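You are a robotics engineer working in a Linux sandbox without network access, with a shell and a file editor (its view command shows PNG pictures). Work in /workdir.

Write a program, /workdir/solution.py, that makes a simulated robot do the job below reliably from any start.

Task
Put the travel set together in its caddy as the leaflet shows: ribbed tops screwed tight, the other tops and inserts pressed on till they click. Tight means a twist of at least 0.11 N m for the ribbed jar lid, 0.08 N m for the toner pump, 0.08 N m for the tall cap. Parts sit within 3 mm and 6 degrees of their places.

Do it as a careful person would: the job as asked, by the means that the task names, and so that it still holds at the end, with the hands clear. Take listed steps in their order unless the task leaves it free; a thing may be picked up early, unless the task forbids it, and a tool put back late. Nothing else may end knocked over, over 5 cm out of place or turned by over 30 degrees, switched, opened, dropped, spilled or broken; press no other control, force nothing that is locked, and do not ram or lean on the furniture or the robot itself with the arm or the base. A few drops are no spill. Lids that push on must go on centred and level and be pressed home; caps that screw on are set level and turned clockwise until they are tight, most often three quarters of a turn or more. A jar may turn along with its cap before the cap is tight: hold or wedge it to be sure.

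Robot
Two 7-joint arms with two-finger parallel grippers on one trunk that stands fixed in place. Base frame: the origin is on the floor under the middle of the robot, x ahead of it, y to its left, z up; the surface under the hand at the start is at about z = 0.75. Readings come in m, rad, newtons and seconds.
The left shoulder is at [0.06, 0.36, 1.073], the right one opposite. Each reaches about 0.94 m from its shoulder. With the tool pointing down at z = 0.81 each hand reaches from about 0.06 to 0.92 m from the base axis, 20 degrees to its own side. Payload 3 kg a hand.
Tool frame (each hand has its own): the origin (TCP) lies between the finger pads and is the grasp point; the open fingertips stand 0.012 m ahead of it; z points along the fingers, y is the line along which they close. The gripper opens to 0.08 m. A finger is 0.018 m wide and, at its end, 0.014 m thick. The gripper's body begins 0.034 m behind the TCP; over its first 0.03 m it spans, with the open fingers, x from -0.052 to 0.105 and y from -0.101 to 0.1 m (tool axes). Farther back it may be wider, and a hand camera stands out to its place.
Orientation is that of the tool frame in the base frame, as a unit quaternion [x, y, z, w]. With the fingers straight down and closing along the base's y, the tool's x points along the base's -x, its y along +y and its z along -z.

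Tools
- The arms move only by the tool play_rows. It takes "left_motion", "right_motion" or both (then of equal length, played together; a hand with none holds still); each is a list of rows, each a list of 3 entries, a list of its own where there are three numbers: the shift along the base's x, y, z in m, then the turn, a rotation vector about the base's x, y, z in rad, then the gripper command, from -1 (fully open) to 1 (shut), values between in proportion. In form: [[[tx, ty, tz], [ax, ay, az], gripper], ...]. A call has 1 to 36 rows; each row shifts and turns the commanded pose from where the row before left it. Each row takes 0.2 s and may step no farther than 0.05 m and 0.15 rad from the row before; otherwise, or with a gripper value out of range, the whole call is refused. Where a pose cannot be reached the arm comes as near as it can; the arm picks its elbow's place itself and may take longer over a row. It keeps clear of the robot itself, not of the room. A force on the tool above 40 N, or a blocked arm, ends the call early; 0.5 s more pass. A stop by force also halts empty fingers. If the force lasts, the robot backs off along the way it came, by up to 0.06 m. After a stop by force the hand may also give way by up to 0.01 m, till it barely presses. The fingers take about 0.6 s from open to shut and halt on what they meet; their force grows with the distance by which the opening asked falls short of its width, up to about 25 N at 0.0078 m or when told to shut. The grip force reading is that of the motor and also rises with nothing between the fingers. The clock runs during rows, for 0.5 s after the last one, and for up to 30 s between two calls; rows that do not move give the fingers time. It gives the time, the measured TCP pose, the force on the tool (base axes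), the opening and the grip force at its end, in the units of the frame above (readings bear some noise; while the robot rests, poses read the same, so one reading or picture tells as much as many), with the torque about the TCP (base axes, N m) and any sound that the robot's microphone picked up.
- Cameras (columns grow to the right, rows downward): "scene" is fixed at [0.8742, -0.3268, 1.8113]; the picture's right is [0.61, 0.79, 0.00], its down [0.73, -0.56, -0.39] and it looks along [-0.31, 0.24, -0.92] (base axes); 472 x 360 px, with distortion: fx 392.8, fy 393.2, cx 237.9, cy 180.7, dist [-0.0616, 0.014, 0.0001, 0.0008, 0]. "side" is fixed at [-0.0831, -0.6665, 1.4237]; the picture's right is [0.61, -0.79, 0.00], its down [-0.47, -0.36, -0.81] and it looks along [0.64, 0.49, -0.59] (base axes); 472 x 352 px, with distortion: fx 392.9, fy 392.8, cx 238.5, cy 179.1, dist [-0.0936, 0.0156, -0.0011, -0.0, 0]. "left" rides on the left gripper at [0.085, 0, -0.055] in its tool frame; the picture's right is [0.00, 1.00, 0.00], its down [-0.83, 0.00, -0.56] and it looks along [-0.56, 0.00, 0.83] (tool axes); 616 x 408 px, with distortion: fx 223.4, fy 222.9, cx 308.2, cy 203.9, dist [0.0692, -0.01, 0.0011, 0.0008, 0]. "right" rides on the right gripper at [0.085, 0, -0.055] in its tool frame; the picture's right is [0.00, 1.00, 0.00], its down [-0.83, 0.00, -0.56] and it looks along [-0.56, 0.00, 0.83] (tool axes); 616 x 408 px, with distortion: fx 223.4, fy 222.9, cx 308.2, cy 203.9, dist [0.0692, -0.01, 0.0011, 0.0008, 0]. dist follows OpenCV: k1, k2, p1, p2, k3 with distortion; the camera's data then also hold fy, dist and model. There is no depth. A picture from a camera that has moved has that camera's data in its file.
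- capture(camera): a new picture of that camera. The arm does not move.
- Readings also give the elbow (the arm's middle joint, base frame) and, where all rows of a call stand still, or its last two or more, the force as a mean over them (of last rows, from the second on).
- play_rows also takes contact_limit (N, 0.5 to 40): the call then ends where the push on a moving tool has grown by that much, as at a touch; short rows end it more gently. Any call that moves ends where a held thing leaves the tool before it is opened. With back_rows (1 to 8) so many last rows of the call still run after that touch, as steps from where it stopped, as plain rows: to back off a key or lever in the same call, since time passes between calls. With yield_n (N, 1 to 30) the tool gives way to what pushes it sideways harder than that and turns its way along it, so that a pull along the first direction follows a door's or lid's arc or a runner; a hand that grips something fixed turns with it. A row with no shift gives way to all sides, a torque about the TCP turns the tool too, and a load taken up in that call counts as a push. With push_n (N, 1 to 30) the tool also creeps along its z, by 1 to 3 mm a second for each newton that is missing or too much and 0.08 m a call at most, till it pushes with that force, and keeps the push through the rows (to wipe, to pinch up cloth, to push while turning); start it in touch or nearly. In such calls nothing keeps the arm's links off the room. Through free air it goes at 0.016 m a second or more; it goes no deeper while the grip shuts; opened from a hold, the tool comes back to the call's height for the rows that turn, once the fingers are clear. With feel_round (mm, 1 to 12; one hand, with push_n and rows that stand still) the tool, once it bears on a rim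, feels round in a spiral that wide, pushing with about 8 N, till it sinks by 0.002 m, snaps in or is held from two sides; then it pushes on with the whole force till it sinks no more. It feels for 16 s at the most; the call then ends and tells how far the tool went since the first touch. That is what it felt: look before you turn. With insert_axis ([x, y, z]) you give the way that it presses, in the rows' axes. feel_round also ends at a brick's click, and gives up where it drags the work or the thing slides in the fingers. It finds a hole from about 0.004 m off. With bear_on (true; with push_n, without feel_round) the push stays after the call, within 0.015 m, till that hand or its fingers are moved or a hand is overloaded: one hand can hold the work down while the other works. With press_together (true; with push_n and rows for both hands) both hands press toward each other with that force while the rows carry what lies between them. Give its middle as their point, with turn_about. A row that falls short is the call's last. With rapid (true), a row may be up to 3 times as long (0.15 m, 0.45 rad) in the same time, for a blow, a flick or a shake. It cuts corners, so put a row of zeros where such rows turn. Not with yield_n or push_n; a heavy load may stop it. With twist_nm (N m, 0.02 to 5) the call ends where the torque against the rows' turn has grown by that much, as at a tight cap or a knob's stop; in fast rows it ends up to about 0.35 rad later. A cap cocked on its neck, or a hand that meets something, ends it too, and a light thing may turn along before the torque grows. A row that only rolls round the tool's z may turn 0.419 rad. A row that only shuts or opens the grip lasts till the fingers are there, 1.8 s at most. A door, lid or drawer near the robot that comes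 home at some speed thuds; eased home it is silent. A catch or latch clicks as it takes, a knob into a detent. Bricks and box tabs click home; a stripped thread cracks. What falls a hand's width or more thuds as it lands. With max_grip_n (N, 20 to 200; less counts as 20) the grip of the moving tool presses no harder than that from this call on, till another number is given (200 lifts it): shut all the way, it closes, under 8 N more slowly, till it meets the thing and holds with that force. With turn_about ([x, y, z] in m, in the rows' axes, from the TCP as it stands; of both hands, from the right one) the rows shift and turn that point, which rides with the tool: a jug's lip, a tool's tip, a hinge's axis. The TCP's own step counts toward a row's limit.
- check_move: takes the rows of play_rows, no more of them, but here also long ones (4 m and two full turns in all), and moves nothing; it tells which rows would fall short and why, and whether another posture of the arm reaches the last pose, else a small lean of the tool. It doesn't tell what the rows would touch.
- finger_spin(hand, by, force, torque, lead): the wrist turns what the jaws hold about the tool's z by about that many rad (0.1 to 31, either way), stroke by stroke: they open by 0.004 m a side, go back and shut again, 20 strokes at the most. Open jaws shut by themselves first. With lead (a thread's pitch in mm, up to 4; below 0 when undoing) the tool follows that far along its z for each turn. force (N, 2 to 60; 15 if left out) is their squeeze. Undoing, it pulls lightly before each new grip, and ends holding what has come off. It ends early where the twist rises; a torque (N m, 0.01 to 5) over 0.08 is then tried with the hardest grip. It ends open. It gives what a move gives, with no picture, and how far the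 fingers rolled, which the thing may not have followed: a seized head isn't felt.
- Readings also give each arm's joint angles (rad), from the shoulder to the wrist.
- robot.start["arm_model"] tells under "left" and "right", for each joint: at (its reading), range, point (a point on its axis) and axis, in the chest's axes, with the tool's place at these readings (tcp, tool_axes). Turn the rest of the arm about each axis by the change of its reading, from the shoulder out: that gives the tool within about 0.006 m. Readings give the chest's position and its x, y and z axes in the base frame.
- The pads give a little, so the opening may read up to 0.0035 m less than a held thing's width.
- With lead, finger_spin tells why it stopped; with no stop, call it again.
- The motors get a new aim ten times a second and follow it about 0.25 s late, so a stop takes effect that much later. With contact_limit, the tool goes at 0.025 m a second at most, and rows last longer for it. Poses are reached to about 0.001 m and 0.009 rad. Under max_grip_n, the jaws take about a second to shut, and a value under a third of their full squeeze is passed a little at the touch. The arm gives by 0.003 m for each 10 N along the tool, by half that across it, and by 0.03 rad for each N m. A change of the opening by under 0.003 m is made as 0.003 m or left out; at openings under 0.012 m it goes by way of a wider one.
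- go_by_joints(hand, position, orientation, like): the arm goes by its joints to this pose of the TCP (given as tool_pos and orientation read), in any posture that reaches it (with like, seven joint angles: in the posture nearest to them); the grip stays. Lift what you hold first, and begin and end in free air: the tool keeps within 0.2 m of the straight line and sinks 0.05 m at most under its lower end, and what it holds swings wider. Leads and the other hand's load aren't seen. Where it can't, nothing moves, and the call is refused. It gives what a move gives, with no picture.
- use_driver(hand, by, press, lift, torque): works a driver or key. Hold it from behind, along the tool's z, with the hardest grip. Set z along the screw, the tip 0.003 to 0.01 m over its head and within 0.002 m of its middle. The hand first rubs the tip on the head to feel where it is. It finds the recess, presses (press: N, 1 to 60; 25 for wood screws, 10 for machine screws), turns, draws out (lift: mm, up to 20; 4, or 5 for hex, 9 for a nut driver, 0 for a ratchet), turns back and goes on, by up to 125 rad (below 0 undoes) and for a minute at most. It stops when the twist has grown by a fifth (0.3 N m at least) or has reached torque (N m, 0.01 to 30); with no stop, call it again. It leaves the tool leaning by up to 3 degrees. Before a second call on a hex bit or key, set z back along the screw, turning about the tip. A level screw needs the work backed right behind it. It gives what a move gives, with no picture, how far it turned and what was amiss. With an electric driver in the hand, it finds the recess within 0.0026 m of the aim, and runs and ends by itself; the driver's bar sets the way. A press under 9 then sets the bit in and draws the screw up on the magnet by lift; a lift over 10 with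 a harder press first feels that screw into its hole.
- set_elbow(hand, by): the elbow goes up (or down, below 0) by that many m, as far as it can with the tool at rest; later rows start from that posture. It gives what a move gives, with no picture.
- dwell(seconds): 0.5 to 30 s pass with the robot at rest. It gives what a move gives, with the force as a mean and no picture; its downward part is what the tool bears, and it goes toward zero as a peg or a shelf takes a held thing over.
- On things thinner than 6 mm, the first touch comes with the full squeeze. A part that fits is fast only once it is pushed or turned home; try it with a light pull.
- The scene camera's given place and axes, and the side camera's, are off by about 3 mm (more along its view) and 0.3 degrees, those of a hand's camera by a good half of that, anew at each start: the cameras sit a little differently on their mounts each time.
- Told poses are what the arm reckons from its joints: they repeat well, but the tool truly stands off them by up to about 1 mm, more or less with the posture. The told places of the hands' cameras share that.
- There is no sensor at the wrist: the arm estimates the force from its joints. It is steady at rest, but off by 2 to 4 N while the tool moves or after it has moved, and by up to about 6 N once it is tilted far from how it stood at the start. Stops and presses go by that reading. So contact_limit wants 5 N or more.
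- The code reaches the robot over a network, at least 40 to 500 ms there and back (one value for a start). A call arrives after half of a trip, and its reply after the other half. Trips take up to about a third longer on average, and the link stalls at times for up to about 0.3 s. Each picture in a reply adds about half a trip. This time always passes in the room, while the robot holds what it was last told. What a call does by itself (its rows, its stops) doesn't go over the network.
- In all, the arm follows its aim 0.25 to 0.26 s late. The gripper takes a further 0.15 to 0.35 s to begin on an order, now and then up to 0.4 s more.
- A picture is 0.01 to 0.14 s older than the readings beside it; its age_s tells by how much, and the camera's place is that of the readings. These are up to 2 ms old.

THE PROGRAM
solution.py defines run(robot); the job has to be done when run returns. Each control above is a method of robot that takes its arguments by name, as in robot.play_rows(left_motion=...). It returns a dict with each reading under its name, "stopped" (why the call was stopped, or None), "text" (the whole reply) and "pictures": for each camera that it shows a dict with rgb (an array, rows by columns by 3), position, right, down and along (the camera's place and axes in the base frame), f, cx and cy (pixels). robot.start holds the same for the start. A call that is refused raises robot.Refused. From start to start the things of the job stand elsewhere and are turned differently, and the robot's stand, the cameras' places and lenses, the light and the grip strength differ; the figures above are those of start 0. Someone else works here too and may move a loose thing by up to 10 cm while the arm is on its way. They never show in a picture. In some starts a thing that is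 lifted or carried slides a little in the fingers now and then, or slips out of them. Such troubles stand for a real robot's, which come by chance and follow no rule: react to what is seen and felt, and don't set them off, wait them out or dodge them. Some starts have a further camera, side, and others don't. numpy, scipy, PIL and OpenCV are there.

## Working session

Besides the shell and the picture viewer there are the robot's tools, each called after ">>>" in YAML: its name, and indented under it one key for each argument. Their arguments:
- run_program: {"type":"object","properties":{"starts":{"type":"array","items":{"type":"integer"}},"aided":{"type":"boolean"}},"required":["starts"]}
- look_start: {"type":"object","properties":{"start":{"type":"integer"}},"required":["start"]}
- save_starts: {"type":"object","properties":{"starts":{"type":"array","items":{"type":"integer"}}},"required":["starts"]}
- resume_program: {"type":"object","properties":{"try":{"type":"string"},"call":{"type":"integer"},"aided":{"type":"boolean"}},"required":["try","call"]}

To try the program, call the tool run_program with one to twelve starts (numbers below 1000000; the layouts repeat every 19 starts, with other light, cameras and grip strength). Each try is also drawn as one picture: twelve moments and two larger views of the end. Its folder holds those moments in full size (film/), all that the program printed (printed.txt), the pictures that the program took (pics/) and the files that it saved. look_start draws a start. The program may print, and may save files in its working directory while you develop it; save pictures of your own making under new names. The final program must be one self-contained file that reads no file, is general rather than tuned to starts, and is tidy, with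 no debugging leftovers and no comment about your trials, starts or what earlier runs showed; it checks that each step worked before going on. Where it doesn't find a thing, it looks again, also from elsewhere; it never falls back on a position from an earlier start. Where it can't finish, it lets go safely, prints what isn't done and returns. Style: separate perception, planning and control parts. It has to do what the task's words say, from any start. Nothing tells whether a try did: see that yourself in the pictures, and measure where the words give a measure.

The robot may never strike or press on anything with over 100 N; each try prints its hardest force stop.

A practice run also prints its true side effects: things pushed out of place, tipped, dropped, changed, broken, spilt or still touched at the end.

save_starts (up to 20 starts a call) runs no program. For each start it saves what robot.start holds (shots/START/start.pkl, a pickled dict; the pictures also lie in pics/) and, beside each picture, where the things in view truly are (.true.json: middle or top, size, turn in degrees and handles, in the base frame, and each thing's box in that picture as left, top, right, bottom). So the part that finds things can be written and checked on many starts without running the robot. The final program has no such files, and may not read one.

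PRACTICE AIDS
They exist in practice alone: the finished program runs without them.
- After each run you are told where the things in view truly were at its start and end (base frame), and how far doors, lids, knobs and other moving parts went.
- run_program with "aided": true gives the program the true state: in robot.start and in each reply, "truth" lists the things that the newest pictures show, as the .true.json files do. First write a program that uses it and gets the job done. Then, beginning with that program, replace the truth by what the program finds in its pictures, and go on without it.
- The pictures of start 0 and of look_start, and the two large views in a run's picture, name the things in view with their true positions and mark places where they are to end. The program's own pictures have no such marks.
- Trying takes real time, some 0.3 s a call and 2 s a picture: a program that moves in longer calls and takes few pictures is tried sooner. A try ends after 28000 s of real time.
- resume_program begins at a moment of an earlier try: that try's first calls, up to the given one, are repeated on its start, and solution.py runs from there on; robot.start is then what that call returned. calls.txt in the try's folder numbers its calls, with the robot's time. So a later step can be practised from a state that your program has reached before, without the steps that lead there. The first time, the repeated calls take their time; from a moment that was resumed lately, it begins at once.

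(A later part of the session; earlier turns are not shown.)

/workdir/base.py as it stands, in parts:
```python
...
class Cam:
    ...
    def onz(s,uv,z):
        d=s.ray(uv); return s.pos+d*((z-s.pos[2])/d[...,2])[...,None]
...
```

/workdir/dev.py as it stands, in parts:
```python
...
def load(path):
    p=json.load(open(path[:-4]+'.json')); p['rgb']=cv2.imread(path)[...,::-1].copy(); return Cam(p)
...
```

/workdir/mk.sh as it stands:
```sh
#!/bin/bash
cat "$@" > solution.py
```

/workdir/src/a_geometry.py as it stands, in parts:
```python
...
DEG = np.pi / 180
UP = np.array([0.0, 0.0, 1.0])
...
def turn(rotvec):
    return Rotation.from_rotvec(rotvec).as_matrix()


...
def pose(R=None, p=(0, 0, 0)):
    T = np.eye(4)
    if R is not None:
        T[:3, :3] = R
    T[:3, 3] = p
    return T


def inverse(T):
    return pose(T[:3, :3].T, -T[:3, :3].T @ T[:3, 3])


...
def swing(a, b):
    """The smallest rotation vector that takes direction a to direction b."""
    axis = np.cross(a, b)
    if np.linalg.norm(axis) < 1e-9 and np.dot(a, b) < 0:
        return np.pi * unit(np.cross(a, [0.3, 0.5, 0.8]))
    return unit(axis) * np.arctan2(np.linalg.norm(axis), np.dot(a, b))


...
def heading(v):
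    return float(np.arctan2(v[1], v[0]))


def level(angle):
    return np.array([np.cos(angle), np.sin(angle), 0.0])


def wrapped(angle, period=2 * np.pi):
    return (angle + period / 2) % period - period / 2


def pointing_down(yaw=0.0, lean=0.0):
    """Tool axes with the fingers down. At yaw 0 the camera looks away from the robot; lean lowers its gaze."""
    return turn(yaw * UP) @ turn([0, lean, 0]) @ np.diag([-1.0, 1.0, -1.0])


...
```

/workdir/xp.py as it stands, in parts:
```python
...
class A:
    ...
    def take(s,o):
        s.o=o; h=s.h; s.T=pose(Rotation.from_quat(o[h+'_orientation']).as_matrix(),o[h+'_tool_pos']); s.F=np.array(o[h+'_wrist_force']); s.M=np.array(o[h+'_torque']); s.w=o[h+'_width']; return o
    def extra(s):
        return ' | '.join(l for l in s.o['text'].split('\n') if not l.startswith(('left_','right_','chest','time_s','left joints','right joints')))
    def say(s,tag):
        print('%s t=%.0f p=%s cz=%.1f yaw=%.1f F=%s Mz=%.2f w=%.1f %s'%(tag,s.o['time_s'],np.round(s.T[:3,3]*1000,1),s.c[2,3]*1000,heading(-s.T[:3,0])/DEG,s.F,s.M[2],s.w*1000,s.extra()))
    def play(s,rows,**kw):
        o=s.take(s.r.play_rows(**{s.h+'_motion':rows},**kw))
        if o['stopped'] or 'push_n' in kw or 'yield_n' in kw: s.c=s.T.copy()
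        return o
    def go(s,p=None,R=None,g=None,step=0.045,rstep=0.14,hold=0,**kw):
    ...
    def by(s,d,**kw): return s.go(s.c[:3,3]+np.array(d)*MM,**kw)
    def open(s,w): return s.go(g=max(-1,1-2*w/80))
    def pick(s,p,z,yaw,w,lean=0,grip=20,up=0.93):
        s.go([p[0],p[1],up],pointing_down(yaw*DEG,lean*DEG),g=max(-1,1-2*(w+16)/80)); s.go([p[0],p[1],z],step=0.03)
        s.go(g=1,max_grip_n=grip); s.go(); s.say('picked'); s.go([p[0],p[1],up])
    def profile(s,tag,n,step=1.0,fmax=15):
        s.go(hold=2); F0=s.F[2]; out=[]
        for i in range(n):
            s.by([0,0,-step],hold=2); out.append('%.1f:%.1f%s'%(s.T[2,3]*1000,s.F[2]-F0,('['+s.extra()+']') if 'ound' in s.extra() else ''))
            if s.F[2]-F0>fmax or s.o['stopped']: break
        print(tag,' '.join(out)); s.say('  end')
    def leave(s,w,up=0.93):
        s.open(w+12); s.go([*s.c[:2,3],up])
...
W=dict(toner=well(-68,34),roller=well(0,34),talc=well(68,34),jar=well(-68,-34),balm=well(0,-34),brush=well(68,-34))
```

>>> run_program:
  starts: [0]
  aided: true

```text
start 0: the program ran to its end; ended at 446 s after 265 calls; force stops 0; side effects: none; picture: runs/008_start0/film.png
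truly, at the start (base frame, m): travel caddy middle [0.58, -0.167, 0.762], turned -92.0 degrees; square jar middle [0.566, -0.008, 0.776], turned -147.0 degrees; cream refill middle [0.573, 0.151, 0.779], turned 156.0 degrees; toner bottle middle [0.656, -0.01, 0.798], turned 145.0 degrees; lip balm middle [0.586, 0.09, 0.781], turned -67.0 degrees; roller bottle middle [0.461, 0.131, 0.788], turned -28.0 degrees; roller ball middle [0.608, -0.314, 0.766], turned -21.0 degrees; talc shaker middle [0.531, -0.339, 0.789], turned 40.0 degrees; brush handle middle [0.602, -0.412, 0.783], turned 142.0 degrees; ribbed jar lid middle [0.436, 0.009, 0.767], turned -159.0 degrees; toner pump middle [0.505, 0.216, 0.769], turned 147.0 degrees; pump button middle [0.439, 0.189, 0.763], turned 26.0 degrees; narrow cover middle [0.701, 0.3, 0.762], turned -89.0 degrees; balm cap middle [0.549, 0.272, 0.76], turned 1.0 degrees; ball holder middle [0.474, 0.074, 0.766], turned 3.0 degrees; tall cap middle [0.457, -0.315, 0.772], turned -173.0 degrees
truly, at the end (base frame, m): travel caddy middle [0.58, -0.166, 0.762], turned -93.0 degrees; square jar middle [0.549, -0.096, 0.776], turned 175.0 degrees; cream refill middle [0.549, -0.097, 0.783], turned 153.0 degrees; toner bottle middle [0.656, -0.01, 0.798], turned 145.0 degrees; lip balm middle [0.546, -0.164, 0.781], turned -68.0 degrees; roller bottle middle [0.461, 0.131, 0.788], turned -28.0 degrees; roller ball middle [0.608, -0.314, 0.766], turned -21.0 degrees; talc shaker middle [0.61, -0.235, 0.789], turned 40.0 degrees; brush handle middle [0.543, -0.232, 0.783], turned 142.0 degrees; ribbed jar lid middle [0.549, -0.096, 0.802], turned 77.0 degrees; toner pump middle [0.503, 0.214, 0.769], turned -125.0 degrees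; pump button middle [0.439, 0.189, 0.763], turned 26.0 degrees; narrow cover middle [0.701, 0.3, 0.762], turned -89.0 degrees; balm cap middle [0.549, 0.272, 0.76], turned 1.0 degrees; ball holder middle [0.474, 0.074, 0.766], turned 3.0 degrees; tall cap middle [0.457, -0.314, 0.772], turned -173.0 degrees
 t=151 p=[548.4 -97.2 810. ] cz=810.0 yaw=-103.3 F=[ 0.8 -0.1  5. ] Mz=0.04 w=47.5 
picked t=166 p=[ 601.6 -411.6  796.1] cz=796.0 yaw=-0.0 F=[0.9 0.8 1. ] Mz=-0.24 w=23.6 
handle in well (foot 40 under) 795.4:0.0 794.9:0.9 794.9:2.4 794.9:5.2 794.9:7.2 794.8:9.7 794.7:12.4
  end t=184 p=[ 542.9 -232.9  794.7] cz=789.0 yaw=0.1 F=[-4.9 -1.  11.9] Mz=-0.05 w=23.2 
picked t=194 p=[ 494.  -530.8  769.9] cz=770.0 yaw=-0.0 F=[ 0.2 -0.4 -1.1] Mz=-0.08 w=30.8 
head on handle (foot 14 under) 826.2:-0.2 825.0:-0.3 824.2:-0.2 823.4:2.2 822.6:2.5 822.1:4.0 821.9:4.7 821.6:5.9 821.4:8.1 821.4:8.2 820.6:9.1 819.7:10.4 819.5:12.3 819.0:14.3 816.2:8.3 815.6:10.1 815.5:13.1 815.5:15.0 815.1:17.1 815.1:17.1 814.1:16.9 814.1:19.1 812.7:18.0 812.5:20.5 811.3:19.3
  end t=242 p=[ 544.7 -232.4  811.3] cz=801.0 yaw=0.1 F=[-1.6 -2.5 19.1] Mz=-0.05 w=30.8 
picked t=255 p=[ 531.1 -602.5  771.2] cz=770.0 yaw=-0.0 F=[-0.9  0.2  1.9] Mz=-0.13 w=33.4 
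cover on head (foot 20 under) 834.8:0.2 833.9:0.4 832.8:0.4 831.8:0.3 831.0:-0.1 830.3:0.0 830.0:1.4 829.4:2.0 829.3:3.9 829.1:6.2 828.9:7.5 828.8:9.7 828.6:11.5 827.8:12.5 827.7:12.4 827.7:16.4 827.4:18.2 827.4:20.3 827.3:22.6 827.3:22.4 827.5:24.9 827.4:26.5 827.4:28.7
  end t=299 p=[ 545.9 -232.7  827.4] cz=813.0 yaw=0.0 F=[-4.6 -2.3 29.9] Mz=-0.06 w=31.9 
picked t=310 p=[ 530.8 -338.3  802.3] cz=802.0 yaw=-0.0 F=[-2.2  0.1 -0.3] Mz=-0.06 w=37.6 
talc in well (foot 46 under) 802.3:2.3 802.2:5.0 802.2:5.1 802.2:7.1 802.0:9.2 801.9:10.8 801.9:13.1
  end t=329 p=[ 611.2 -235.4  801.9] cz=795.0 yaw=0.1 F=[-2.8  0.9 11.4] Mz=-0.01 w=37.6 
picked t=341 p=[ 487.7 -462.3  774.9] cz=775.0 yaw=-0.0 F=[-1.6  0.3  1.5] Mz=-0.08 w=30.8 
sifter (foot 19 under) 841.5:0.3 840.7:-0.3 839.6:0.2 838.8:0.5 837.8:-0.1 836.8:0.1 836.1:1.2 835.9:2.8 835.8:4.6 835.7:7.1 835.6:9.0 835.4:11.5 835.4:13.4 835.3:15.3 835.3:15.1 834.2:15.6 834.1:17.0 834.1:18.8 834.0:22.2 833.8:23.7 833.7:26.0 833.4:28.0 833.3:30.3
  end t=384 p=[ 613.  -235.   833.3] cz=819.0 yaw=-0.0 F=[-2.8 -1.  28.7] Mz=0.00 w=30.8 
picked t=396 p=[ 568.7 -485.9  773.2] cz=772.0 yaw=20.1 F=[-1.8  1.1  0.7] Mz=0.00 w=36.9 
talc cap (foot 16 under) 846.0:1.0 844.9:1.6 843.8:1.2 839.1:-7.2 838.3:-7.5 837.2:-7.5 836.3:-7.2 835.4:-7.1 834.9:-5.2 834.3:-2.4 834.2:-2.4 834.0:-0.5 833.6:1.4 833.4:2.7 833.4:2.4 831.8:2.8 831.7:4.8 831.5:6.4 831.3:6.5 831.1:8.9 831.0:11.3 831.0:13.2 831.1:15.2 830.9:16.5 829.0:15.3
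  end t=441 p=[ 613.3 -234.9  829. ] cz=817.0 yaw=0.2 F=[-1.4 -2.2 21.7] Mz=-0.05 w=36.9
```

```bash
cd /workdir; cat runs/008_start0/printed.txt | head -24; ls runs/008_start0/pics; sed -n 1,8p runs/008_start0/calls.txt
```

```text
picked t=8 p=[586.6  90.5 785.8] cz=786.0 yaw=-0.0 F=[-0.4  0.1  0.8] Mz=0.00 w=19.4 
balm in well (foot 30 under tcp) 786.2:1.3 786.2:3.2 786.2:5.1 786.2:7.1 786.2:8.9 786.2:10.9 786.2:12.7
  end t=27 p=[ 545.4 -164.7  786.2] cz=779.0 yaw=-0.0 F=[-4.   4.6 16.6] Mz=0.00 w=19.4 
picked t=37 p=[565.6  -7.3 792.1] cz=792.0 yaw=32.8 F=[0.4 0.3 0.8] Mz=0.01 w=47.5 
jar in well (foot 36 under) 792.4:2.6 792.3:4.6 792.3:6.6 792.3:7.9 792.1:10.3 792.1:11.5 792.1:13.3
  end t=56 p=[549.  -98.  792.1] cz=785.0 yaw=-2.2 F=[-1.9  1.  14.2] Mz=0.01 w=47.5 
picked t=67 p=[573.1 151.9 806.6] cz=806.0 yaw=0.1 F=[-0.7  1.   1. ] Mz=0.06 w=31.5 
refill in jar (foot 50 under) 814.1:0.0 813.0:0.5 811.9:0.6 810.9:0.6 810.1:2.0 810.1:3.6 810.0:5.5 810.0:7.3 809.9:7.6 810.2:10.3 810.2:12.3 810.1:14.1 810.1:16.2 810.1:18.0 810.0:19.7 810.0:19.7 810.0:23.1 810.0:23.0
  end t=102 p=[549.5 -98.1 810. ] cz=797.0 yaw=-2.5 F=[-3.1  4.  23.8] Mz=0.05 w=31.5 
picked t=113 p=[435.8   9.3 775.5] cz=775.0 yaw=20.0 F=[-0.3  0.5  0.4] Mz=-0.08 w=47.5 
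lid on jar (foot 19 under) 819.4:0.3 818.3:0.3 817.2:0.5 816.4:0.2 815.7:0.4 815.3:1.8 815.1:2.5 812.2:0.0 811.3:1.0 811.2:3.5 811.2:3.7 811.1:5.8 811.1:7.7 811.1:9.5
  end t=142 p=[548.7 -97.2 811.1] cz=806.0 yaw=40.2 F=[-1.5  2.   9.6] Mz=0.16 w=47.5 
turn t=143 p=[548.4 -97.2 810.9] cz=810.9 yaw=11.6 F=[0.8 0.9 5.1] Mz=-0.01 w=47.5 
turn t=145 p=[548.3 -97.1 810.7] cz=810.7 yaw=-17.0 F=[-0.1  0.   3.2] Mz=0.08 w=47.5 
turn t=147 p=[548.4 -97.2 810.5] cz=810.5 yaw=-45.6 F=[-0.5  1.1  5.8] Mz=-0.01 w=47.5 
turn t=149 p=[548.4 -97.1 810.2] cz=810.2 yaw=-74.6 F=[1.3 0.3 5.5] Mz=-0.07 w=47.5 
turn t=151 p=[548.4 -97.2 810. ] cz=810.0 yaw=-103.3 F=[ 0.8 -0.1  5. ] Mz=0.04 w=47.5 
picked t=166 p=[ 601.6 -411.6  796.1] cz=796.0 yaw=-0.0 F=[0.9 0.8 1. ] Mz=-0.24 w=23.6 
handle in well (foot 40 under) 795.4:0.0 794.9:0.9 794.9:2.4 794.9:5.2 794.9:7.2 794.8:9.7 794.7:12.4
  end t=184 p=[ 542.9 -232.9  794.7] cz=789.0 yaw=0.1 F=[-4.9 -1.  11.9] Mz=-0.05 w=23.2 
picked t=194 p=[ 494.  -530.8  769.9] cz=770.0 yaw=-0.0 F=[ 0.2 -0.4 -1.1] Mz=-0.08 w=30.8 
head on handle (foot 14 under) 826.2:-0.2 825.0:-0.3 824.2:-0.2 823.4:2.2 822.6:2.5 822.1:4.0 821.9:4.7 821.6:5.9 821.4:8.1 821.4:8.2 820.6:9.1 819.7:10.4 819.5:12.3 819.0:14.3 816.2:8.3 815.6:10.1 815.5:13.1 815.5:15.0 815.1:17.1 815.1:17.1 814.1:16.9 814.1:19.1 812.7:18.0 812.5:20.5 811.3:19.3
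  end t=242 p=[ 544.7 -232.4  811.3] cz=801.0 yaw=0.1 F=[-1.6 -2.5 19.1] Mz=-0.05 w=30.8 
picked t=255 p=[ 531.1 -602.5  771.2] cz=770.0 yaw=-0.0 F=[-0.9  0.2  1.9] Mz=-0.13 w=33.4 
000_left.json
000_left.png
000_right.json
000_right.png
000_scene.json
000_scene.png
000_side.json
000_side.png
306_right.json
306_right.png
307_scene.json
307_scene.png
1 1.7 s play_rows
2 3.6 s play_rows
3 5.5 s play_rows
4 7.2 s play_rows
5 8.4 s play_rows
6 10.1 s play_rows
7 12.2 s play_rows
8 14.7 s play_rows
```

View /workdir/runs/008_start0/film.png

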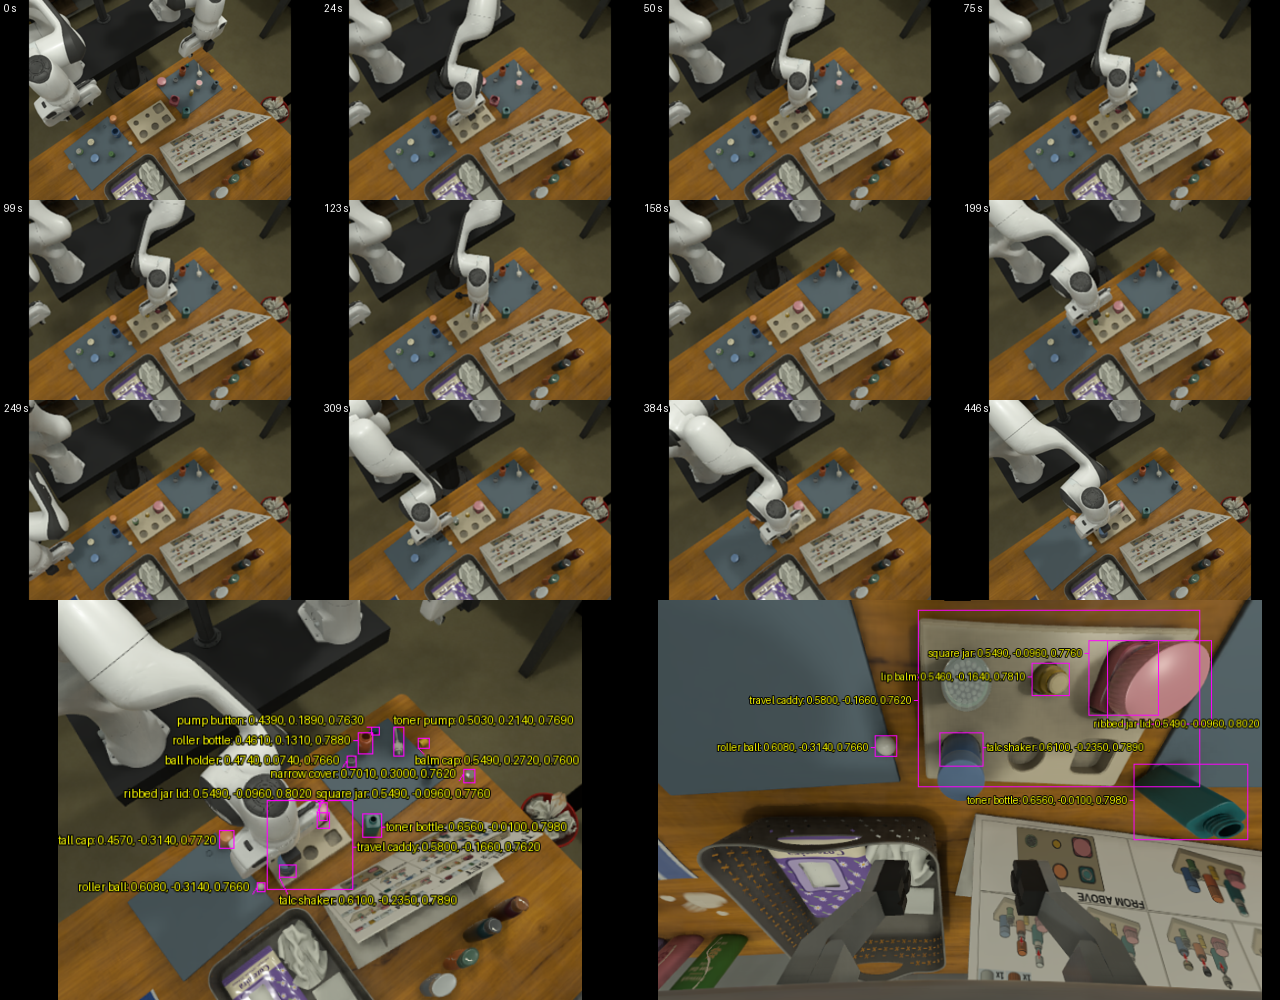

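```bash
cd /workdir; awk '$2>140 && $2<156' runs/008_start0/calls.txt | tr '\n' ';'; echo; awk '$2>196 && $2<204' runs/008_start0/calls.txt | tr '\n' ';'
```

```text
85 141.5 s play_rows;86 143.4 s play_rows;87 145.4 s play_rows;88 147.3 s play_rows;89 149.2 s play_rows;90 151.3 s play_rows;91 153.3 s play_rows;92 154.8 s play_rows;
115 196.1 s play_rows;116 199.2 s play_rows;117 202.1 s play_rows;118 203.6 s play_rows;
```

```bash
cd /workdir; cat > e7.py <<'E'
def run(robot):
    L=A(robot,'left'); L.g=1
    print(robot.start.keys()); print(robot.start['text'])
    L.open(58); L.go(R=pointing_down(130*DEG)); L.go(g=1,max_grip_n=200); L.go(hold=2); L.say('regrip'); print(L.o['left_grasp_force'])
    out=[]
    for k in range(45):
        L.play([[[0,0,0],[0,0,-0.1],1]]+[[[0,0,0],[0,0,0],1]]*2,push_n=5)
        out.append('%.0f:%.2f/%.1f%s'%(heading(-L.T[:3,0])/DEG,L.M[2],L.T[2,3]*1000,L.extra()))
    print(' '.join(out)); print(L.o['text'])
    L.leave(48); robot.capture(camera='left')
E
./mk.sh src/a_geometry.py xp.py e7.py
```

```text
(no output)
```

>>> resume_program:
  try: "runs/008_start0"
  call: 90
  aided: true

```text
start 0: the program ran to its end; ended at 219 s after 52 calls; force stops 0; side effects: none; picture: runs/009_start0/film.png
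truly, at the start (base frame, m): travel caddy middle [0.58, -0.167, 0.762], turned -92.0 degrees; square jar middle [0.566, -0.008, 0.776], turned -147.0 degrees; cream refill middle [0.573, 0.151, 0.779], turned 156.0 degrees; toner bottle middle [0.656, -0.01, 0.798], turned 145.0 degrees; lip balm middle [0.586, 0.09, 0.781], turned -67.0 degrees; roller bottle middle [0.461, 0.131, 0.788], turned -28.0 degrees; roller ball middle [0.608, -0.314, 0.766], turned -21.0 degrees; talc shaker middle [0.531, -0.339, 0.789], turned 40.0 degrees; brush handle middle [0.602, -0.412, 0.783], turned 142.0 degrees; ribbed jar lid middle [0.436, 0.009, 0.767], turned -159.0 degrees; toner pump middle [0.505, 0.216, 0.769], turned 147.0 degrees; pump button middle [0.439, 0.189, 0.763], turned 26.0 degrees; narrow cover middle [0.701, 0.3, 0.762], turned -89.0 degrees; balm cap middle [0.549, 0.272, 0.76], turned 1.0 degrees; ball holder middle [0.474, 0.074, 0.766], turned 3.0 degrees; tall cap middle [0.457, -0.315, 0.772], turned -173.0 degrees
truly, at the end (base frame, m): travel caddy middle [0.579, -0.168, 0.762], turned -92.0 degrees; square jar middle [0.548, -0.098, 0.776], turned 178.0 degrees; cream refill middle [0.548, -0.098, 0.783], turned 156.0 degrees; toner bottle middle [0.656, -0.01, 0.798], turned 145.0 degrees; lip balm middle [0.545, -0.166, 0.781], turned -68.0 degrees; roller bottle middle [0.461, 0.131, 0.788], turned -28.0 degrees; roller ball middle [0.608, -0.314, 0.766], turned -21.0 degrees; talc shaker middle [0.531, -0.339, 0.789], turned 40.0 degrees; brush handle middle [0.602, -0.412, 0.783], turned 142.0 degrees; ribbed jar lid middle [0.548, -0.098, 0.802], turned 18.0 degrees; toner pump middle [0.503, 0.214, 0.769], turned -125.0 degrees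; pump button middle [0.439, 0.189, 0.763], turned 26.0 degrees; narrow cover middle [0.701, 0.3, 0.762], turned -89.0 degrees; balm cap middle [0.549, 0.272, 0.76], turned 1.0 degrees; ball holder middle [0.474, 0.074, 0.766], turned 3.0 degrees; tall cap middle [0.457, -0.315, 0.772], turned -173.0 degrees
, approached as far as the arm can: row 1 (row 1: joint 7 at its end (1 is at the shoulder); short by 0.0 m and 0.105 rad) 71:-0.07/807.1left hand out of reach, approached as far as the arm can: row 1 (row 1: joint 7 at its end (1 is at the shoulder); short by 0.0 m and 0.105 rad) 71:-0.09/807.1left hand out of reach, approached as far as the arm can: row 1 (row 1: joint 7 at its end (1 is at the shoulder); short by 0.0 m and 0.105 rad) 71:-0.08/807.1left hand out of reach, approached as far as the arm can: row 1 (row 1: joint 7 at its end (1 is at the shoulder); short by 0.0 m and 0.105 rad) 71:-0.08/807.1left hand out of reach, approached as far as the arm can: row 1 (row 1: joint 7 at its end (1 is at the shoulder); short by 0.0 m and 0.105 rad) 71:-0.08/807.1left hand out of reach, approached as far as the arm can: row 1 (row 1: joint 7 at its end (1 is at the shoulder); short by 0.0 m and 0.105 rad) 71:-0.06/807.1left hand out of reach, approached as far as the arm can: row 1 (row 1: joint 7 at its end (1 is at the shoulder); short by 0.0 m and 0.105 rad) 71:-0.07/807.1left hand out of reach, approached as far as the arm can: row 1 (row 1: joint 7 at its end (1 is at the shoulder); short by 0.0 m and 0.105 rad) 71:-0.10/807.1left hand out of reach, approached as far as the arm can: row 1 (row 1: joint 7 at its end (1 is at the shoulder); short by 0.0 m and 0.105 rad) 71:-0.09/807.1left hand out of reach, approached as far as the arm can: row 1 (row 1: joint 7 at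 its end (1 is at the shoulder); short by 0.0 m and 0.105 rad)
time_s: 215.2
left_tool_pos: [0.5484, -0.0969, 0.8071]
left_orientation: [-0.581, 0.814, -0.005, 0.0]
left_wrist_force: [-1.1, -1.1, 4.5]
left_torque: [0.06, 0.03, -0.09]
left_width: 0.0471
left_grasp_force: 24.7
left_joint angles: [-0.218, 1.499, 1.386, 1.63, -1.513, 1.374, -3.644]
left_elbow: [0.386, 0.3501, 1.0809]
left hand out of reach, approached as far as the arm can: row 1 (row 1: joint 7 at its end (1 is at the shoulder); short by 0.0 m and 0.105 rad)
right_tool_pos: [0.4198, -0.5795, 1.0603]
right_orientation: [-0.001, 1.0, 0.0, 0.0]
right_wrist_force: [0.1, 0.6, 0.4]
right_torque: [-0.01, 0.05, 0.06]
right_width: 0.0802
right_grasp_force: 0.0
right_joint angles: [-0.255, -0.384, -0.278, 2.487, -0.12, 1.028, -0.452]
right_elbow: [0.0108, -0.3709, 1.396]
left joints allow a turn about the tool's z of: [0.0, -5.76]
chest position: [-0.0002, -0.0, 1.0732]
chest axes: [[1.0, 0.0, 0.0001], [0.0, 1.0, 0.0], [-0.0001, 0.0, 1.0]]
```

```bash
cd /workdir; head -c 2500 runs/009_start0/printed.txt | head -30; cat > e7.py <<'E'
def run(robot):
    L=A(robot,'left'); L.g=1
    L.open(58); L.go(R=pointing_down(0*DEG)); L.go(R=pointing_down(100*DEG)); L.go(g=1,max_grip_n=200); L.go(hold=2); L.say('regrip'); print(L.o['left_grasp_force'])
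    out=[]
    for k in range(36):
        L.play([[[0,0,0],[0,0,-0.1],1]]+[[[0,0,0],[0,0,0],1]]*2)
        out.append('%.0f:%.2f/%.1f%s'%(heading(-L.T[:3,0])/DEG,L.M[2],L.T[2,3]*1000,L.extra()[:60]))
    print(' '.join(out))
    L.leave(48); robot.capture(camera='left')
E
./mk.sh src/a_geometry.py xp.py e7.py
```

```text
dict_keys(['stopped', 'text', 'time_s', 'left_tool_pos', 'left_orientation', 'left_wrist_force', 'left_torque', 'left_width', 'left_grasp_force', 'left_joint angles', 'left_elbow', 'right_tool_pos', 'right_orientation', 'right_wrist_force', 'right_torque', 'right_width', 'right_grasp_force', 'right_joint angles', 'right_elbow', "left joints allow a turn about the tool's z of", 'chest position', 'chest axes', 'truth', 'pictures', 'arm_model'])
time_s: 151.3
left_tool_pos: [0.5484, -0.0972, 0.8099]
left_orientation: [0.784, 0.62, 0.001, 0.003]
left_wrist_force: [0.8, -0.1, 5.0]
left_torque: [-0.24, 0.05, 0.04]
left_width: 0.0475
left_grasp_force: 19.1
left_joint angles: [0.295, 0.805, 0.517, 1.702, -0.534, 0.773, -0.735]
left_elbow: [0.3139, 0.2401, 1.24]
right_tool_pos: [0.4198, -0.5796, 1.0604]
right_orientation: [-0.001, 1.0, 0.0, 0.0]
right_wrist_force: [-0.5, 0.3, 0.4]
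right_torque: [-0.17, -0.16, -0.09]
right_width: 0.0802
right_grasp_force: 0.0
right_joint angles: [-0.255, -0.384, -0.278, 2.487, -0.12, 1.028, -0.452]
right_elbow: [0.0108, -0.3709, 1.396]
left joints allow a turn about the tool's z of: [3.142, -3.665]
chest position: [-0.0002, -0.0, 1.0732]
chest axes: [[1.0, 0.0, 0.0001], [0.0, 1.0, 0.0], [-0.0001, 0.0, 1.0]]
regrip t=161 p=[548.2 -97.  807.9] cz=809.9 yaw=129.9 F=[0.5 0.5 0. ] Mz=-0.07 w=47.1 
24.8
125:0.03/807.7 119:-0.01/807.7 113:-0.06/807.6 107:-0.09/807.6 102:-0.01/807.5 96:0.10/807.5 90:0.01/807.5 84:-0.10/807.4 79:-0.08/807.3 73:-0.03/807.6 71:-0.09/807.5left hand out of reach, approached as far as the arm can: row 1 (row 1: joint 7 at its end (1 is at the shoulder); short by 0.0 m and 0.07 rad) 71:-0.08/807.1left hand out of reach, approached as far as the arm can: row 1 (row 1: joint 7 at its end (1 is at the shoulder); short by 0.0 m and 0.105 rad) 71:-0.08/807.1left hand out of reach, approached as far as the arm can: row 1 (row 1: joint 7 at its end (1 is at the shoulder); short by 0.0 m and 0.105 rad) 71:-0.09/807.1left hand out of reach, approached as far as the arm can: row 1 (row 1: joint 7 at its end (1 is at the shoulder); short by 0.0 m and 0.105 rad) 71:-0.07/807.1left hand out of reach, approached as far as the arm can: row 1 (row 1: joint 7 at its end (1 is at the shoulder); short by 0.0 m and 0.105 rad) 71:-0.09/807.1left hand out of reach, approached as far as the arm can: row 1 (row 1: joint 7 at its end (1 is at the shoulder); short by 0.0 m and 0.105 rad) 71:-0.10/807.1left hand out of reach, approached as 
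```

>>> resume_program:
  try: "runs/008_start0"
  call: 90
  aided: true

```text
start 0: the program ran to its end; ended at 222 s after 44 calls; force stops 0; side effects: none; picture: runs/010_start0/film.png
truly, at the start (base frame, m): travel caddy middle [0.58, -0.167, 0.762], turned -92.0 degrees; square jar middle [0.566, -0.008, 0.776], turned -147.0 degrees; cream refill middle [0.573, 0.151, 0.779], turned 156.0 degrees; toner bottle middle [0.656, -0.01, 0.798], turned 145.0 degrees; lip balm middle [0.586, 0.09, 0.781], turned -67.0 degrees; roller bottle middle [0.461, 0.131, 0.788], turned -28.0 degrees; roller ball middle [0.608, -0.314, 0.766], turned -21.0 degrees; talc shaker middle [0.531, -0.339, 0.789], turned 40.0 degrees; brush handle middle [0.602, -0.412, 0.783], turned 142.0 degrees; ribbed jar lid middle [0.436, 0.009, 0.767], turned -159.0 degrees; toner pump middle [0.505, 0.216, 0.769], turned 147.0 degrees; pump button middle [0.439, 0.189, 0.763], turned 26.0 degrees; narrow cover middle [0.701, 0.3, 0.762], turned -89.0 degrees; balm cap middle [0.549, 0.272, 0.76], turned 1.0 degrees; ball holder middle [0.474, 0.074, 0.766], turned 3.0 degrees; tall cap middle [0.457, -0.315, 0.772], turned -173.0 degrees
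truly, at the end (base frame, m): travel caddy middle [0.579, -0.165, 0.762], turned -92.0 degrees; square jar middle [0.548, -0.096, 0.776], turned 172.0 degrees; toner bottle middle [0.656, -0.01, 0.798], turned 145.0 degrees; lip balm middle [0.545, -0.164, 0.781], turned -68.0 degrees; roller bottle middle [0.461, 0.131, 0.788], turned -28.0 degrees; roller ball middle [0.608, -0.314, 0.766], turned -21.0 degrees; talc shaker middle [0.531, -0.339, 0.789], turned 40.0 degrees; brush handle middle [0.602, -0.412, 0.783], turned 142.0 degrees; ribbed jar lid middle [0.548, -0.096, 0.801], turned -129.0 degrees; toner pump middle [0.503, 0.214, 0.769], turned -125.0 degrees; pump button middle [0.439, 0.189, 0.763], turned 26.0 degrees; narrow cover middle [0.701, 0.3, 0.762], turned -89.0 degrees; balm cap middle [0.549, 0.272, 0.76], turned 1.0 degrees; ball holder middle [0.474, 0.074, 0.766], turned 3.0 degrees; tall cap middle [0.457, -0.315, 0.772], turned -173.0 degrees; talc sifter middle [0.487, -0.464, 0.764], turned 31.0 degrees
regrip t=164 p=[548.1 -96.5 807.9] cz=809.9 yaw=100.1 F=[ 0.2  0.  -0.5] Mz=-0.02 w=47.5 
24.9
95:-0.03/807.9 89:0.04/807.9 83:0.04/807.9 77:-0.05/807.9 71:-0.04/807.8 66:-0.09/807.7 60:-0.05/807.8 54:0.00/807.8 49:0.07/807.7 43:0.00/807.6 37:-0.01/807.6 32:-0.02/807.5 26:-0.02/807.4 20:0.04/807.8 14:0.01/807.7 8:-0.02/808.2 3:-0.11/807.8 -3:-0.11/807.3 -9:-0.14/807.3 -14:-0.13/807.9 -20:-0.17/807.9 -26:-0.03/807.8 -32:-0.04/807.8 -37:-0.13/807.6 -43:-0.10/808.1 -49:-0.11/807.6 -55:-0.14/808.0 -60:0.09/807.9 -66:0.02/807.9 -72:-0.11/807.7 -77:-0.05/807.4 -83:-0.04/807.4 -89:0.00/808.0 -95:0.03/807.5 -100:-0.11/807.5 -106:-0.02/808.0
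```

```bash
cd /workdir; cat > e7.py <<'E'
def run(robot):
    L=A(robot,'left'); L.g=1
    L.open(58); L.go(R=pointing_down(0*DEG)); L.by([0,0,-1.5])
    for tq in (0.13,0.13,0.2,0.3,0.5):
        L.take(robot.finger_spin(hand='left',by=12,force=15,torque=tq,lead=2.5)); L.c=L.T.copy(); L.say('spin %.2f'%tq)
        t=robot.capture(camera='side' if 'side' in robot.start['pictures'] else 'scene')['truth']; print([(x['name'],x['yaw'],x['centre'][2]) for x in t if 'jar' in x['name']])
    L.leave(48); robot.capture(camera='left')
E
./mk.sh src/a_geometry.py xp.py e7.py
```

```text
(no output)
```

>>> resume_program:
  try: "runs/008_start0"
  call: 90
  aided: true

```text
start 0: the program ran to its end; ended at 270 s after 16 calls; force stops 0; side effects: none; picture: runs/011_start0/film.png
truly, at the start (base frame, m): travel caddy middle [0.58, -0.167, 0.762], turned -92.0 degrees; square jar middle [0.566, -0.008, 0.776], turned -147.0 degrees; cream refill middle [0.573, 0.151, 0.779], turned 156.0 degrees; toner bottle middle [0.656, -0.01, 0.798], turned 145.0 degrees; lip balm middle [0.586, 0.09, 0.781], turned -67.0 degrees; roller bottle middle [0.461, 0.131, 0.788], turned -28.0 degrees; roller ball middle [0.608, -0.314, 0.766], turned -21.0 degrees; talc shaker middle [0.531, -0.339, 0.789], turned 40.0 degrees; brush handle middle [0.602, -0.412, 0.783], turned 142.0 degrees; ribbed jar lid middle [0.436, 0.009, 0.767], turned -159.0 degrees; toner pump middle [0.505, 0.216, 0.769], turned 147.0 degrees; pump button middle [0.439, 0.189, 0.763], turned 26.0 degrees; narrow cover middle [0.701, 0.3, 0.762], turned -89.0 degrees; balm cap middle [0.549, 0.272, 0.76], turned 1.0 degrees; ball holder middle [0.474, 0.074, 0.766], turned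 3.0 degrees; tall cap middle [0.457, -0.315, 0.772], turned -173.0 degrees
truly, at the end (base frame, m): travel caddy middle [0.446, -0.12, 0.762], turned 146.0 degrees; square jar middle [0.521, -0.131, 0.776], turned 56.0 degrees; toner bottle middle [0.654, -0.008, 0.798], turned 144.0 degrees; lip balm middle [0.465, -0.092, 0.781], turned 171.0 degrees; roller bottle middle [0.462, 0.137, 0.788], turned -29.0 degrees; roller ball middle [0.608, -0.314, 0.766], turned -21.0 degrees; talc shaker middle [0.531, -0.339, 0.789], turned 40.0 degrees; brush handle middle [0.602, -0.412, 0.783], turned 142.0 degrees; ribbed jar lid middle [0.521, -0.131, 0.8], turned 9.0 degrees; toner pump middle [0.506, 0.219, 0.769], turned -126.0 degrees; pump button middle [0.441, 0.196, 0.763], turned 25.0 degrees; narrow cover middle [0.701, 0.3, 0.762], turned -89.0 degrees; balm cap middle [0.549, 0.272, 0.76], turned 1.0 degrees; ball holder middle [0.474, 0.08, 0.766], turned 2.0 degrees; tall cap middle [0.457, -0.315, 0.772], turned -173.0 degrees; talc sifter middle [0.487, -0.464, 0.764], turned 31.0 degrees
spin 0.13 t=187 p=[548.7 -97.4 804.3] cz=804.3 yaw=-77.3 F=[ 0.7 -0.3 -0.6] Mz=0.03 w=70.7 fingers rolled: 5.166 | strokes: 4 | stopped: the twist at the wrist rose to the torque asked for
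[('square jar', 168.0, 0.776), ('ribbed jar lid', 122.0, 0.8)]
spin 0.13 t=201 p=[549.2 -97.  804.4] cz=804.4 yaw=-87.4 F=[ 0.6  0.3 -0.5] Mz=-0.07 w=71.4 fingers rolled: 0.157 | strokes: 2 | stopped: the twist at the wrist rose to the torque asked for
[('square jar', 158.0, 0.776), ('ribbed jar lid', 111.0, 0.8)]
spin 0.20 t=216 p=[548.7 -97.5 804.3] cz=804.3 yaw=-104.4 F=[1.2 0.8 0.2] Mz=-0.06 w=71.4 fingers rolled: 0.314 | strokes: 2 | stopped: the twist at the wrist rose to the torque asked for
[('square jar', 140.0, 0.776), ('ribbed jar lid', 93.0, 0.8)]
spin 0.30 t=231 p=[549.  -97.3 804.1] cz=804.1 yaw=-142.1 F=[0.9 0.8 0.4] Mz=0.10 w=71.4 fingers rolled: 0.314 | strokes: 2 | stopped: the twist at the wrist rose to the torque asked for
[('square jar', 102.0, 0.776), ('ribbed jar lid', 56.0, 0.8)]
spin 0.50 t=265 p=[ 543.5 -106.4  802.2] cz=802.2 yaw=-133.0 F=[0.2 0.3 1.6] Mz=0.11 w=0.0 fingers rolled: 1.518 | strokes: 2 | stopped: the grip shut on nothing
[('square jar', 55.0, 0.776), ('ribbed jar lid', 9.0, 0.8)]
```

```bash
cd /workdir
cat > e7.py <<'E'
def run(robot):
    L=A(robot,'left'); L.g=1
    def tr():
        t={x['name']:x for x in robot.capture(camera='left')['truth']}
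        return 'caddy %s jar %s lid %s rel %.0f'%(t['travel caddy']['yaw'],t['square jar']['yaw'],t['ribbed jar lid']['yaw'],wrapped(t['ribbed jar lid']['yaw']-t['square jar']['yaw'],360))
    def back(): L.open(58); L.go(R=pointing_down(0*DEG)); L.go(R=pointing_down(100*DEG)); L.go(g=1,max_grip_n=200); L.go(hold=1)
    back(); L.play([[[0,0,0],[0,0,-0.3],1]]*12,push_n=5,twist_nm=0.15); L.say('a'); print(tr()); back()
    L.play([[[0,0,0],[0,0,-0.1],1]]*14,push_n=12,twist_nm=0.15); L.say('b'); print(tr())
    for k in range(14):
        L.play([[[0,0,0],[0,0,-0.04],1]]*2+[[[0,0,0],[0,0,0],1]]*2,push_n=14); L.say(tr())
    L.leave(48); print(tr())
E
./mk.sh src/a_geometry.py xp.py e7.py
```

```text
(no output)
```

>>> resume_program:
  try: "runs/008_start0"
  call: 90
  aided: true

```text
start 0: the program ran to its end; ended at 223 s after 45 calls; force stops 0; side effects: none; picture: runs/012_start0/film.png
truly, at the start (base frame, m): travel caddy middle [0.58, -0.167, 0.762], turned -92.0 degrees; square jar middle [0.566, -0.008, 0.776], turned -147.0 degrees; cream refill middle [0.573, 0.151, 0.779], turned 156.0 degrees; toner bottle middle [0.656, -0.01, 0.798], turned 145.0 degrees; lip balm middle [0.586, 0.09, 0.781], turned -67.0 degrees; roller bottle middle [0.461, 0.131, 0.788], turned -28.0 degrees; roller ball middle [0.608, -0.314, 0.766], turned -21.0 degrees; talc shaker middle [0.531, -0.339, 0.789], turned 40.0 degrees; brush handle middle [0.602, -0.412, 0.783], turned 142.0 degrees; ribbed jar lid middle [0.436, 0.009, 0.767], turned -159.0 degrees; toner pump middle [0.505, 0.216, 0.769], turned 147.0 degrees; pump button middle [0.439, 0.189, 0.763], turned 26.0 degrees; narrow cover middle [0.701, 0.3, 0.762], turned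 -89.0 degrees; balm cap middle [0.549, 0.272, 0.76], turned 1.0 degrees; ball holder middle [0.474, 0.074, 0.766], turned 3.0 degrees; tall cap middle [0.457, -0.315, 0.772], turned -173.0 degrees
truly, at the end (base frame, m): travel caddy middle [0.559, -0.174, 0.762], turned -108.0 degrees; square jar middle [0.548, -0.098, 0.776], turned 156.0 degrees; toner bottle middle [0.656, -0.01, 0.798], turned 145.0 degrees; lip balm middle [0.527, -0.163, 0.781], turned -84.0 degrees; roller bottle middle [0.461, 0.131, 0.788], turned -28.0 degrees; roller ball middle [0.608, -0.314, 0.766], turned -21.0 degrees; talc shaker middle [0.531, -0.339, 0.789], turned 40.0 degrees; brush handle middle [0.602, -0.412, 0.783], turned 142.0 degrees; ribbed jar lid middle [0.548, -0.098, 0.8], turned 110.0 degrees; toner pump middle [0.503, 0.214, 0.769], turned -125.0 degrees; pump button middle [0.439, 0.189, 0.763], turned 26.0 degrees; narrow cover middle [0.701, 0.3, 0.762], turned -89.0 degrees; balm cap middle [0.549, 0.272, 0.76], turned 1.0 degrees; ball holder middle [0.474, 0.074, 0.766], turned 3.0 degrees; tall cap middle [0.457, -0.315, 0.772], turned -173.0 degrees; talc sifter middle [0.487, -0.464, 0.764], turned 31.0 degrees
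a t=168 p=[547.7 -98.1 806.3] cz=806.3 yaw=-106.5 F=[ 0.7 -2.4  4.3] Mz=0.03 w=47.5 
caddy -92.0 jar 176.0 lid -129.0 rel 55
b t=185 p=[549.3 -97.3 803. ] cz=803.0 yaw=20.3 F=[-1.1  0.5 10.9] Mz=0.05 w=47.5 
caddy -92.0 jar 175.0 lid 150.0 rel -25
caddy -92.0 jar 174.0 lid 146.0 rel -28 t=188 p=[549.4 -97.6 803. ] cz=803.0 yaw=15.5 F=[ 0.4  0.7 13.6] Mz=0.01 w=47.5 
caddy -92.0 jar 174.0 lid 141.0 rel -33 t=190 p=[549.6 -98.2 802.8] cz=802.8 yaw=11.1 F=[-0.8  1.2 14.4] Mz=-0.02 w=47.5 
caddy -93.0 jar 173.0 lid 137.0 rel -36 t=192 p=[549.6 -98.1 802.8] cz=802.8 yaw=6.8 F=[ 0.9  0.4 12.8] Mz=0.03 w=47.5 
caddy -93.0 jar 172.0 lid 132.0 rel -40 t=195 p=[549.8 -98.1 802.7] cz=802.7 yaw=2.1 F=[-0.6  1.  14.2] Mz=0.10 w=47.5 
caddy -93.0 jar 172.0 lid 128.0 rel -44 t=197 p=[549.9 -98.1 802.7] cz=802.7 yaw=-2.4 F=[-0.3  1.3 12.5] Mz=0.13 w=47.5 
caddy -93.0 jar 172.0 lid 125.0 rel -47 t=199 p=[550.  -98.1 802.4] cz=802.4 yaw=-6.3 F=[-0.4  1.1 12.4] Mz=0.51 w=47.5 
caddy -93.0 jar 172.0 lid 125.0 rel -47 t=202 p=[549.8 -98.1 801.4] cz=801.4 yaw=-10.9 F=[-0.4  0.8 12.5] Mz=0.52 w=47.9 
caddy -93.0 jar 172.0 lid 125.0 rel -47 t=204 p=[550.  -98.2 800.3] cz=800.3 yaw=-15.6 F=[-1.2  1.1 14.2] Mz=0.44 w=47.5 
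caddy -93.0 jar 171.0 lid 125.0 rel -46 t=206 p=[549.6 -98.2 800.2] cz=800.2 yaw=-20.1 F=[-0.4  0.6 13.9] Mz=0.53 w=47.1 
caddy -93.0 jar 171.0 lid 125.0 rel -46 t=209 p=[549.4 -97.9 800.2] cz=800.2 yaw=-24.1 F=[ 0.7 -1.1 12.7] Mz=0.84 w=47.1 
caddy -96.0 jar 168.0 lid 121.0 rel -47 t=211 p=[548.  -99.2 800.1] cz=800.1 yaw=-28.5 F=[-4.1 -0.5 13.6] Mz=0.92 w=47.1 
caddy -101.0 jar 163.0 lid 117.0 rel -46 t=213 p=[548.1 -98.8 800.1] cz=800.1 yaw=-33.2 F=[-2.9 -1.6 14. ] Mz=0.86 w=47.1 
caddy -105.0 jar 159.0 lid 113.0 rel -46 t=216 p=[548.1 -99.6 800.1] cz=800.1 yaw=-38.1 F=[-3.3 -2.  14.6] Mz=0.76 w=47.1 
caddy -108.0 jar 156.0 lid 109.0 rel -47 t=218 p=[548.7 -98.5 800.2] cz=800.2 yaw=-42.3 F=[-2.  -1.9 13.9] Mz=0.88 w=47.5 
caddy -108.0 jar 156.0 lid 110.0 rel -46
```

```bash
cd /workdir
python3 - <<'E'
from dev import *
c=load('start0/pics/000_left.png'); a,b=c.onz([[395,62],[353,121]],0.7695); print(a,b,np.degrees(np.arctan2(*(b-a)[1::-1])),np.linalg.norm(b-a))
E
cat > e8.py <<'E'
def run(robot):
    L=A(robot,'left'); R=A(robot,'right'); log=[]
    def truth(cam='scene'): return {x['name']:x for x in robot.capture(camera=cam)['truth']}
    R.go([0.42,-0.58,1.06],pointing_down(),g=-1)
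    T={k:np.array(v['centre']) for k,v in truth().items()}
    for k in W: W[k]+=[0,0.0005,0]
    def put(X,w,z,yaw,tag,n=12,fmax=12,step=1.0,up=0.97):
        X.go([*W[w][:2],up],pointing_down(yaw*DEG)); X.go([*W[w][:2],z],step=0.02); X.profile(tag,n,step,fmax); print(X.extra())
    L.pick([0.461,0.131],0.802,0,35,up=0.97); put(L,'roller',0.804,-90,'roller in well (46)',fmax=6); L.leave(35,0.97)
    L.pick([0.656,-0.010],0.815,-35,36,up=0.97); put(L,'toner',0.817,-2.7,'toner in well (59)',fmax=6); L.leave(36,0.97)
    L.pick([0.474,0.074],0.776,-90,26,up=0.97,grip=200); put(L,'roller',0.845,-90,'holder (20)',n=22,fmax=22); L.leave(26,0.97)
    ax=level(AX*DEG); c=T['toner pump']+ax*0.019; print('pump',T['toner pump'])
    Q=pointing_down(heading(ax)+np.pi,-45*DEG); print(Q[:,2],ax)
    L.go(c+[0,0,0.15],pointing_down(heading(ax)+np.pi-0.0) if 0 else pointing_down(60*DEG)); L.go(c+[0,0,0.10],Q,g=-0.1); L.go(c-Q[:,2]*0.04); L.go(c+[0,0,0.002],step=0.02); L.go(g=1); L.go(); L.say('pump'); L.by([0,0,200])
    G=inverse(pose(Q,c+[0,0,0.002]))@pose(np.c_[np.cross(ax,UP),np.cross(ax,np.cross(ax,UP)),ax],c-ax*0.0635)
    Q=pointing_down(0,45*DEG); Q=turn(swing((Q@G[:3,:3])[:,2],UP))@Q
    L.go(R=pointing_down(60*DEG)); p=W['toner']+[0,0,0.105]-Q@G[:3,3]; L.go(p+[0,0,0.03],Q); L.go(p); robot.capture(camera='left'); L.by([0,0,-62],step=0.015); L.profile('pump (tip z-63)',16,1.0,6); robot.capture(camera='left')
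    L.open(42); L.go(L.c[:3,3]-Q[:,2]*0.06); L.go([*W['toner'][:2],0.95],pointing_down(0)); t=truth('left'); print(t['toner pump'])
E
sed -i '1i AX=-33' e8.py; ./mk.sh src/a_geometry.py xp.py e8.py
```

```text
[0.46649575 0.23965721 0.7695    ] [0.54099677 0.19323187 0.7695    ] -31.929108690043076 0.0877821933375049
```

```bash
cd /workdir; python3 - <<'E'
s=open('e8.py').read()
a=s.index("    ax=level"); 
s=s[:a]+'''    ax=level(AX*DEG); c=T['toner pump']+ax*0.019; print('pump',T['toner pump'])
    Q=pointing_down(heading(ax),45*DEG)
    L.go(c+[0,0,0.15],pointing_down(heading(ax))); L.go(c+[0,0,0.10],Q,g=-0.1); L.go(c-Q[:,2]*0.04); robot.capture(camera='left'); L.go(c+[0,0,0.001],step=0.02); L.go(g=1); L.go(); L.say('pump'); L.by([0,0,200])
    G=inverse(pose(Q,c+[0,0,0.001]))@pose(np.c_[np.cross(ax,UP),np.cross(ax,np.cross(ax,UP)),ax],c-ax*0.0635)
    Q=pointing_down(-60*DEG,-45*DEG); print((Q@G[:3,:3])[:,2])
    p=W['toner']+[0,0,0.105]-Q@G[:3,3]; L.go(p+[0,0,0.03],Q); L.go(p); robot.capture(camera='left'); L.by([0,0,-62],step=0.015); L.profile('pump (tip z-63)',18,1.0,6); robot.capture(camera='left')
    L.open(42); L.go(L.c[:3,3]-Q[:,2]*0.06); L.go([*W['toner'][:2],0.95],pointing_down(0)); t=truth('left'); print(t['toner pump'])
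'''
open('e8.py','w').write(s.replace('AX=-33','AX=-32'))
E
./mk.sh src/a_geometry.py xp.py e8.py
```

```text
(no output)
```

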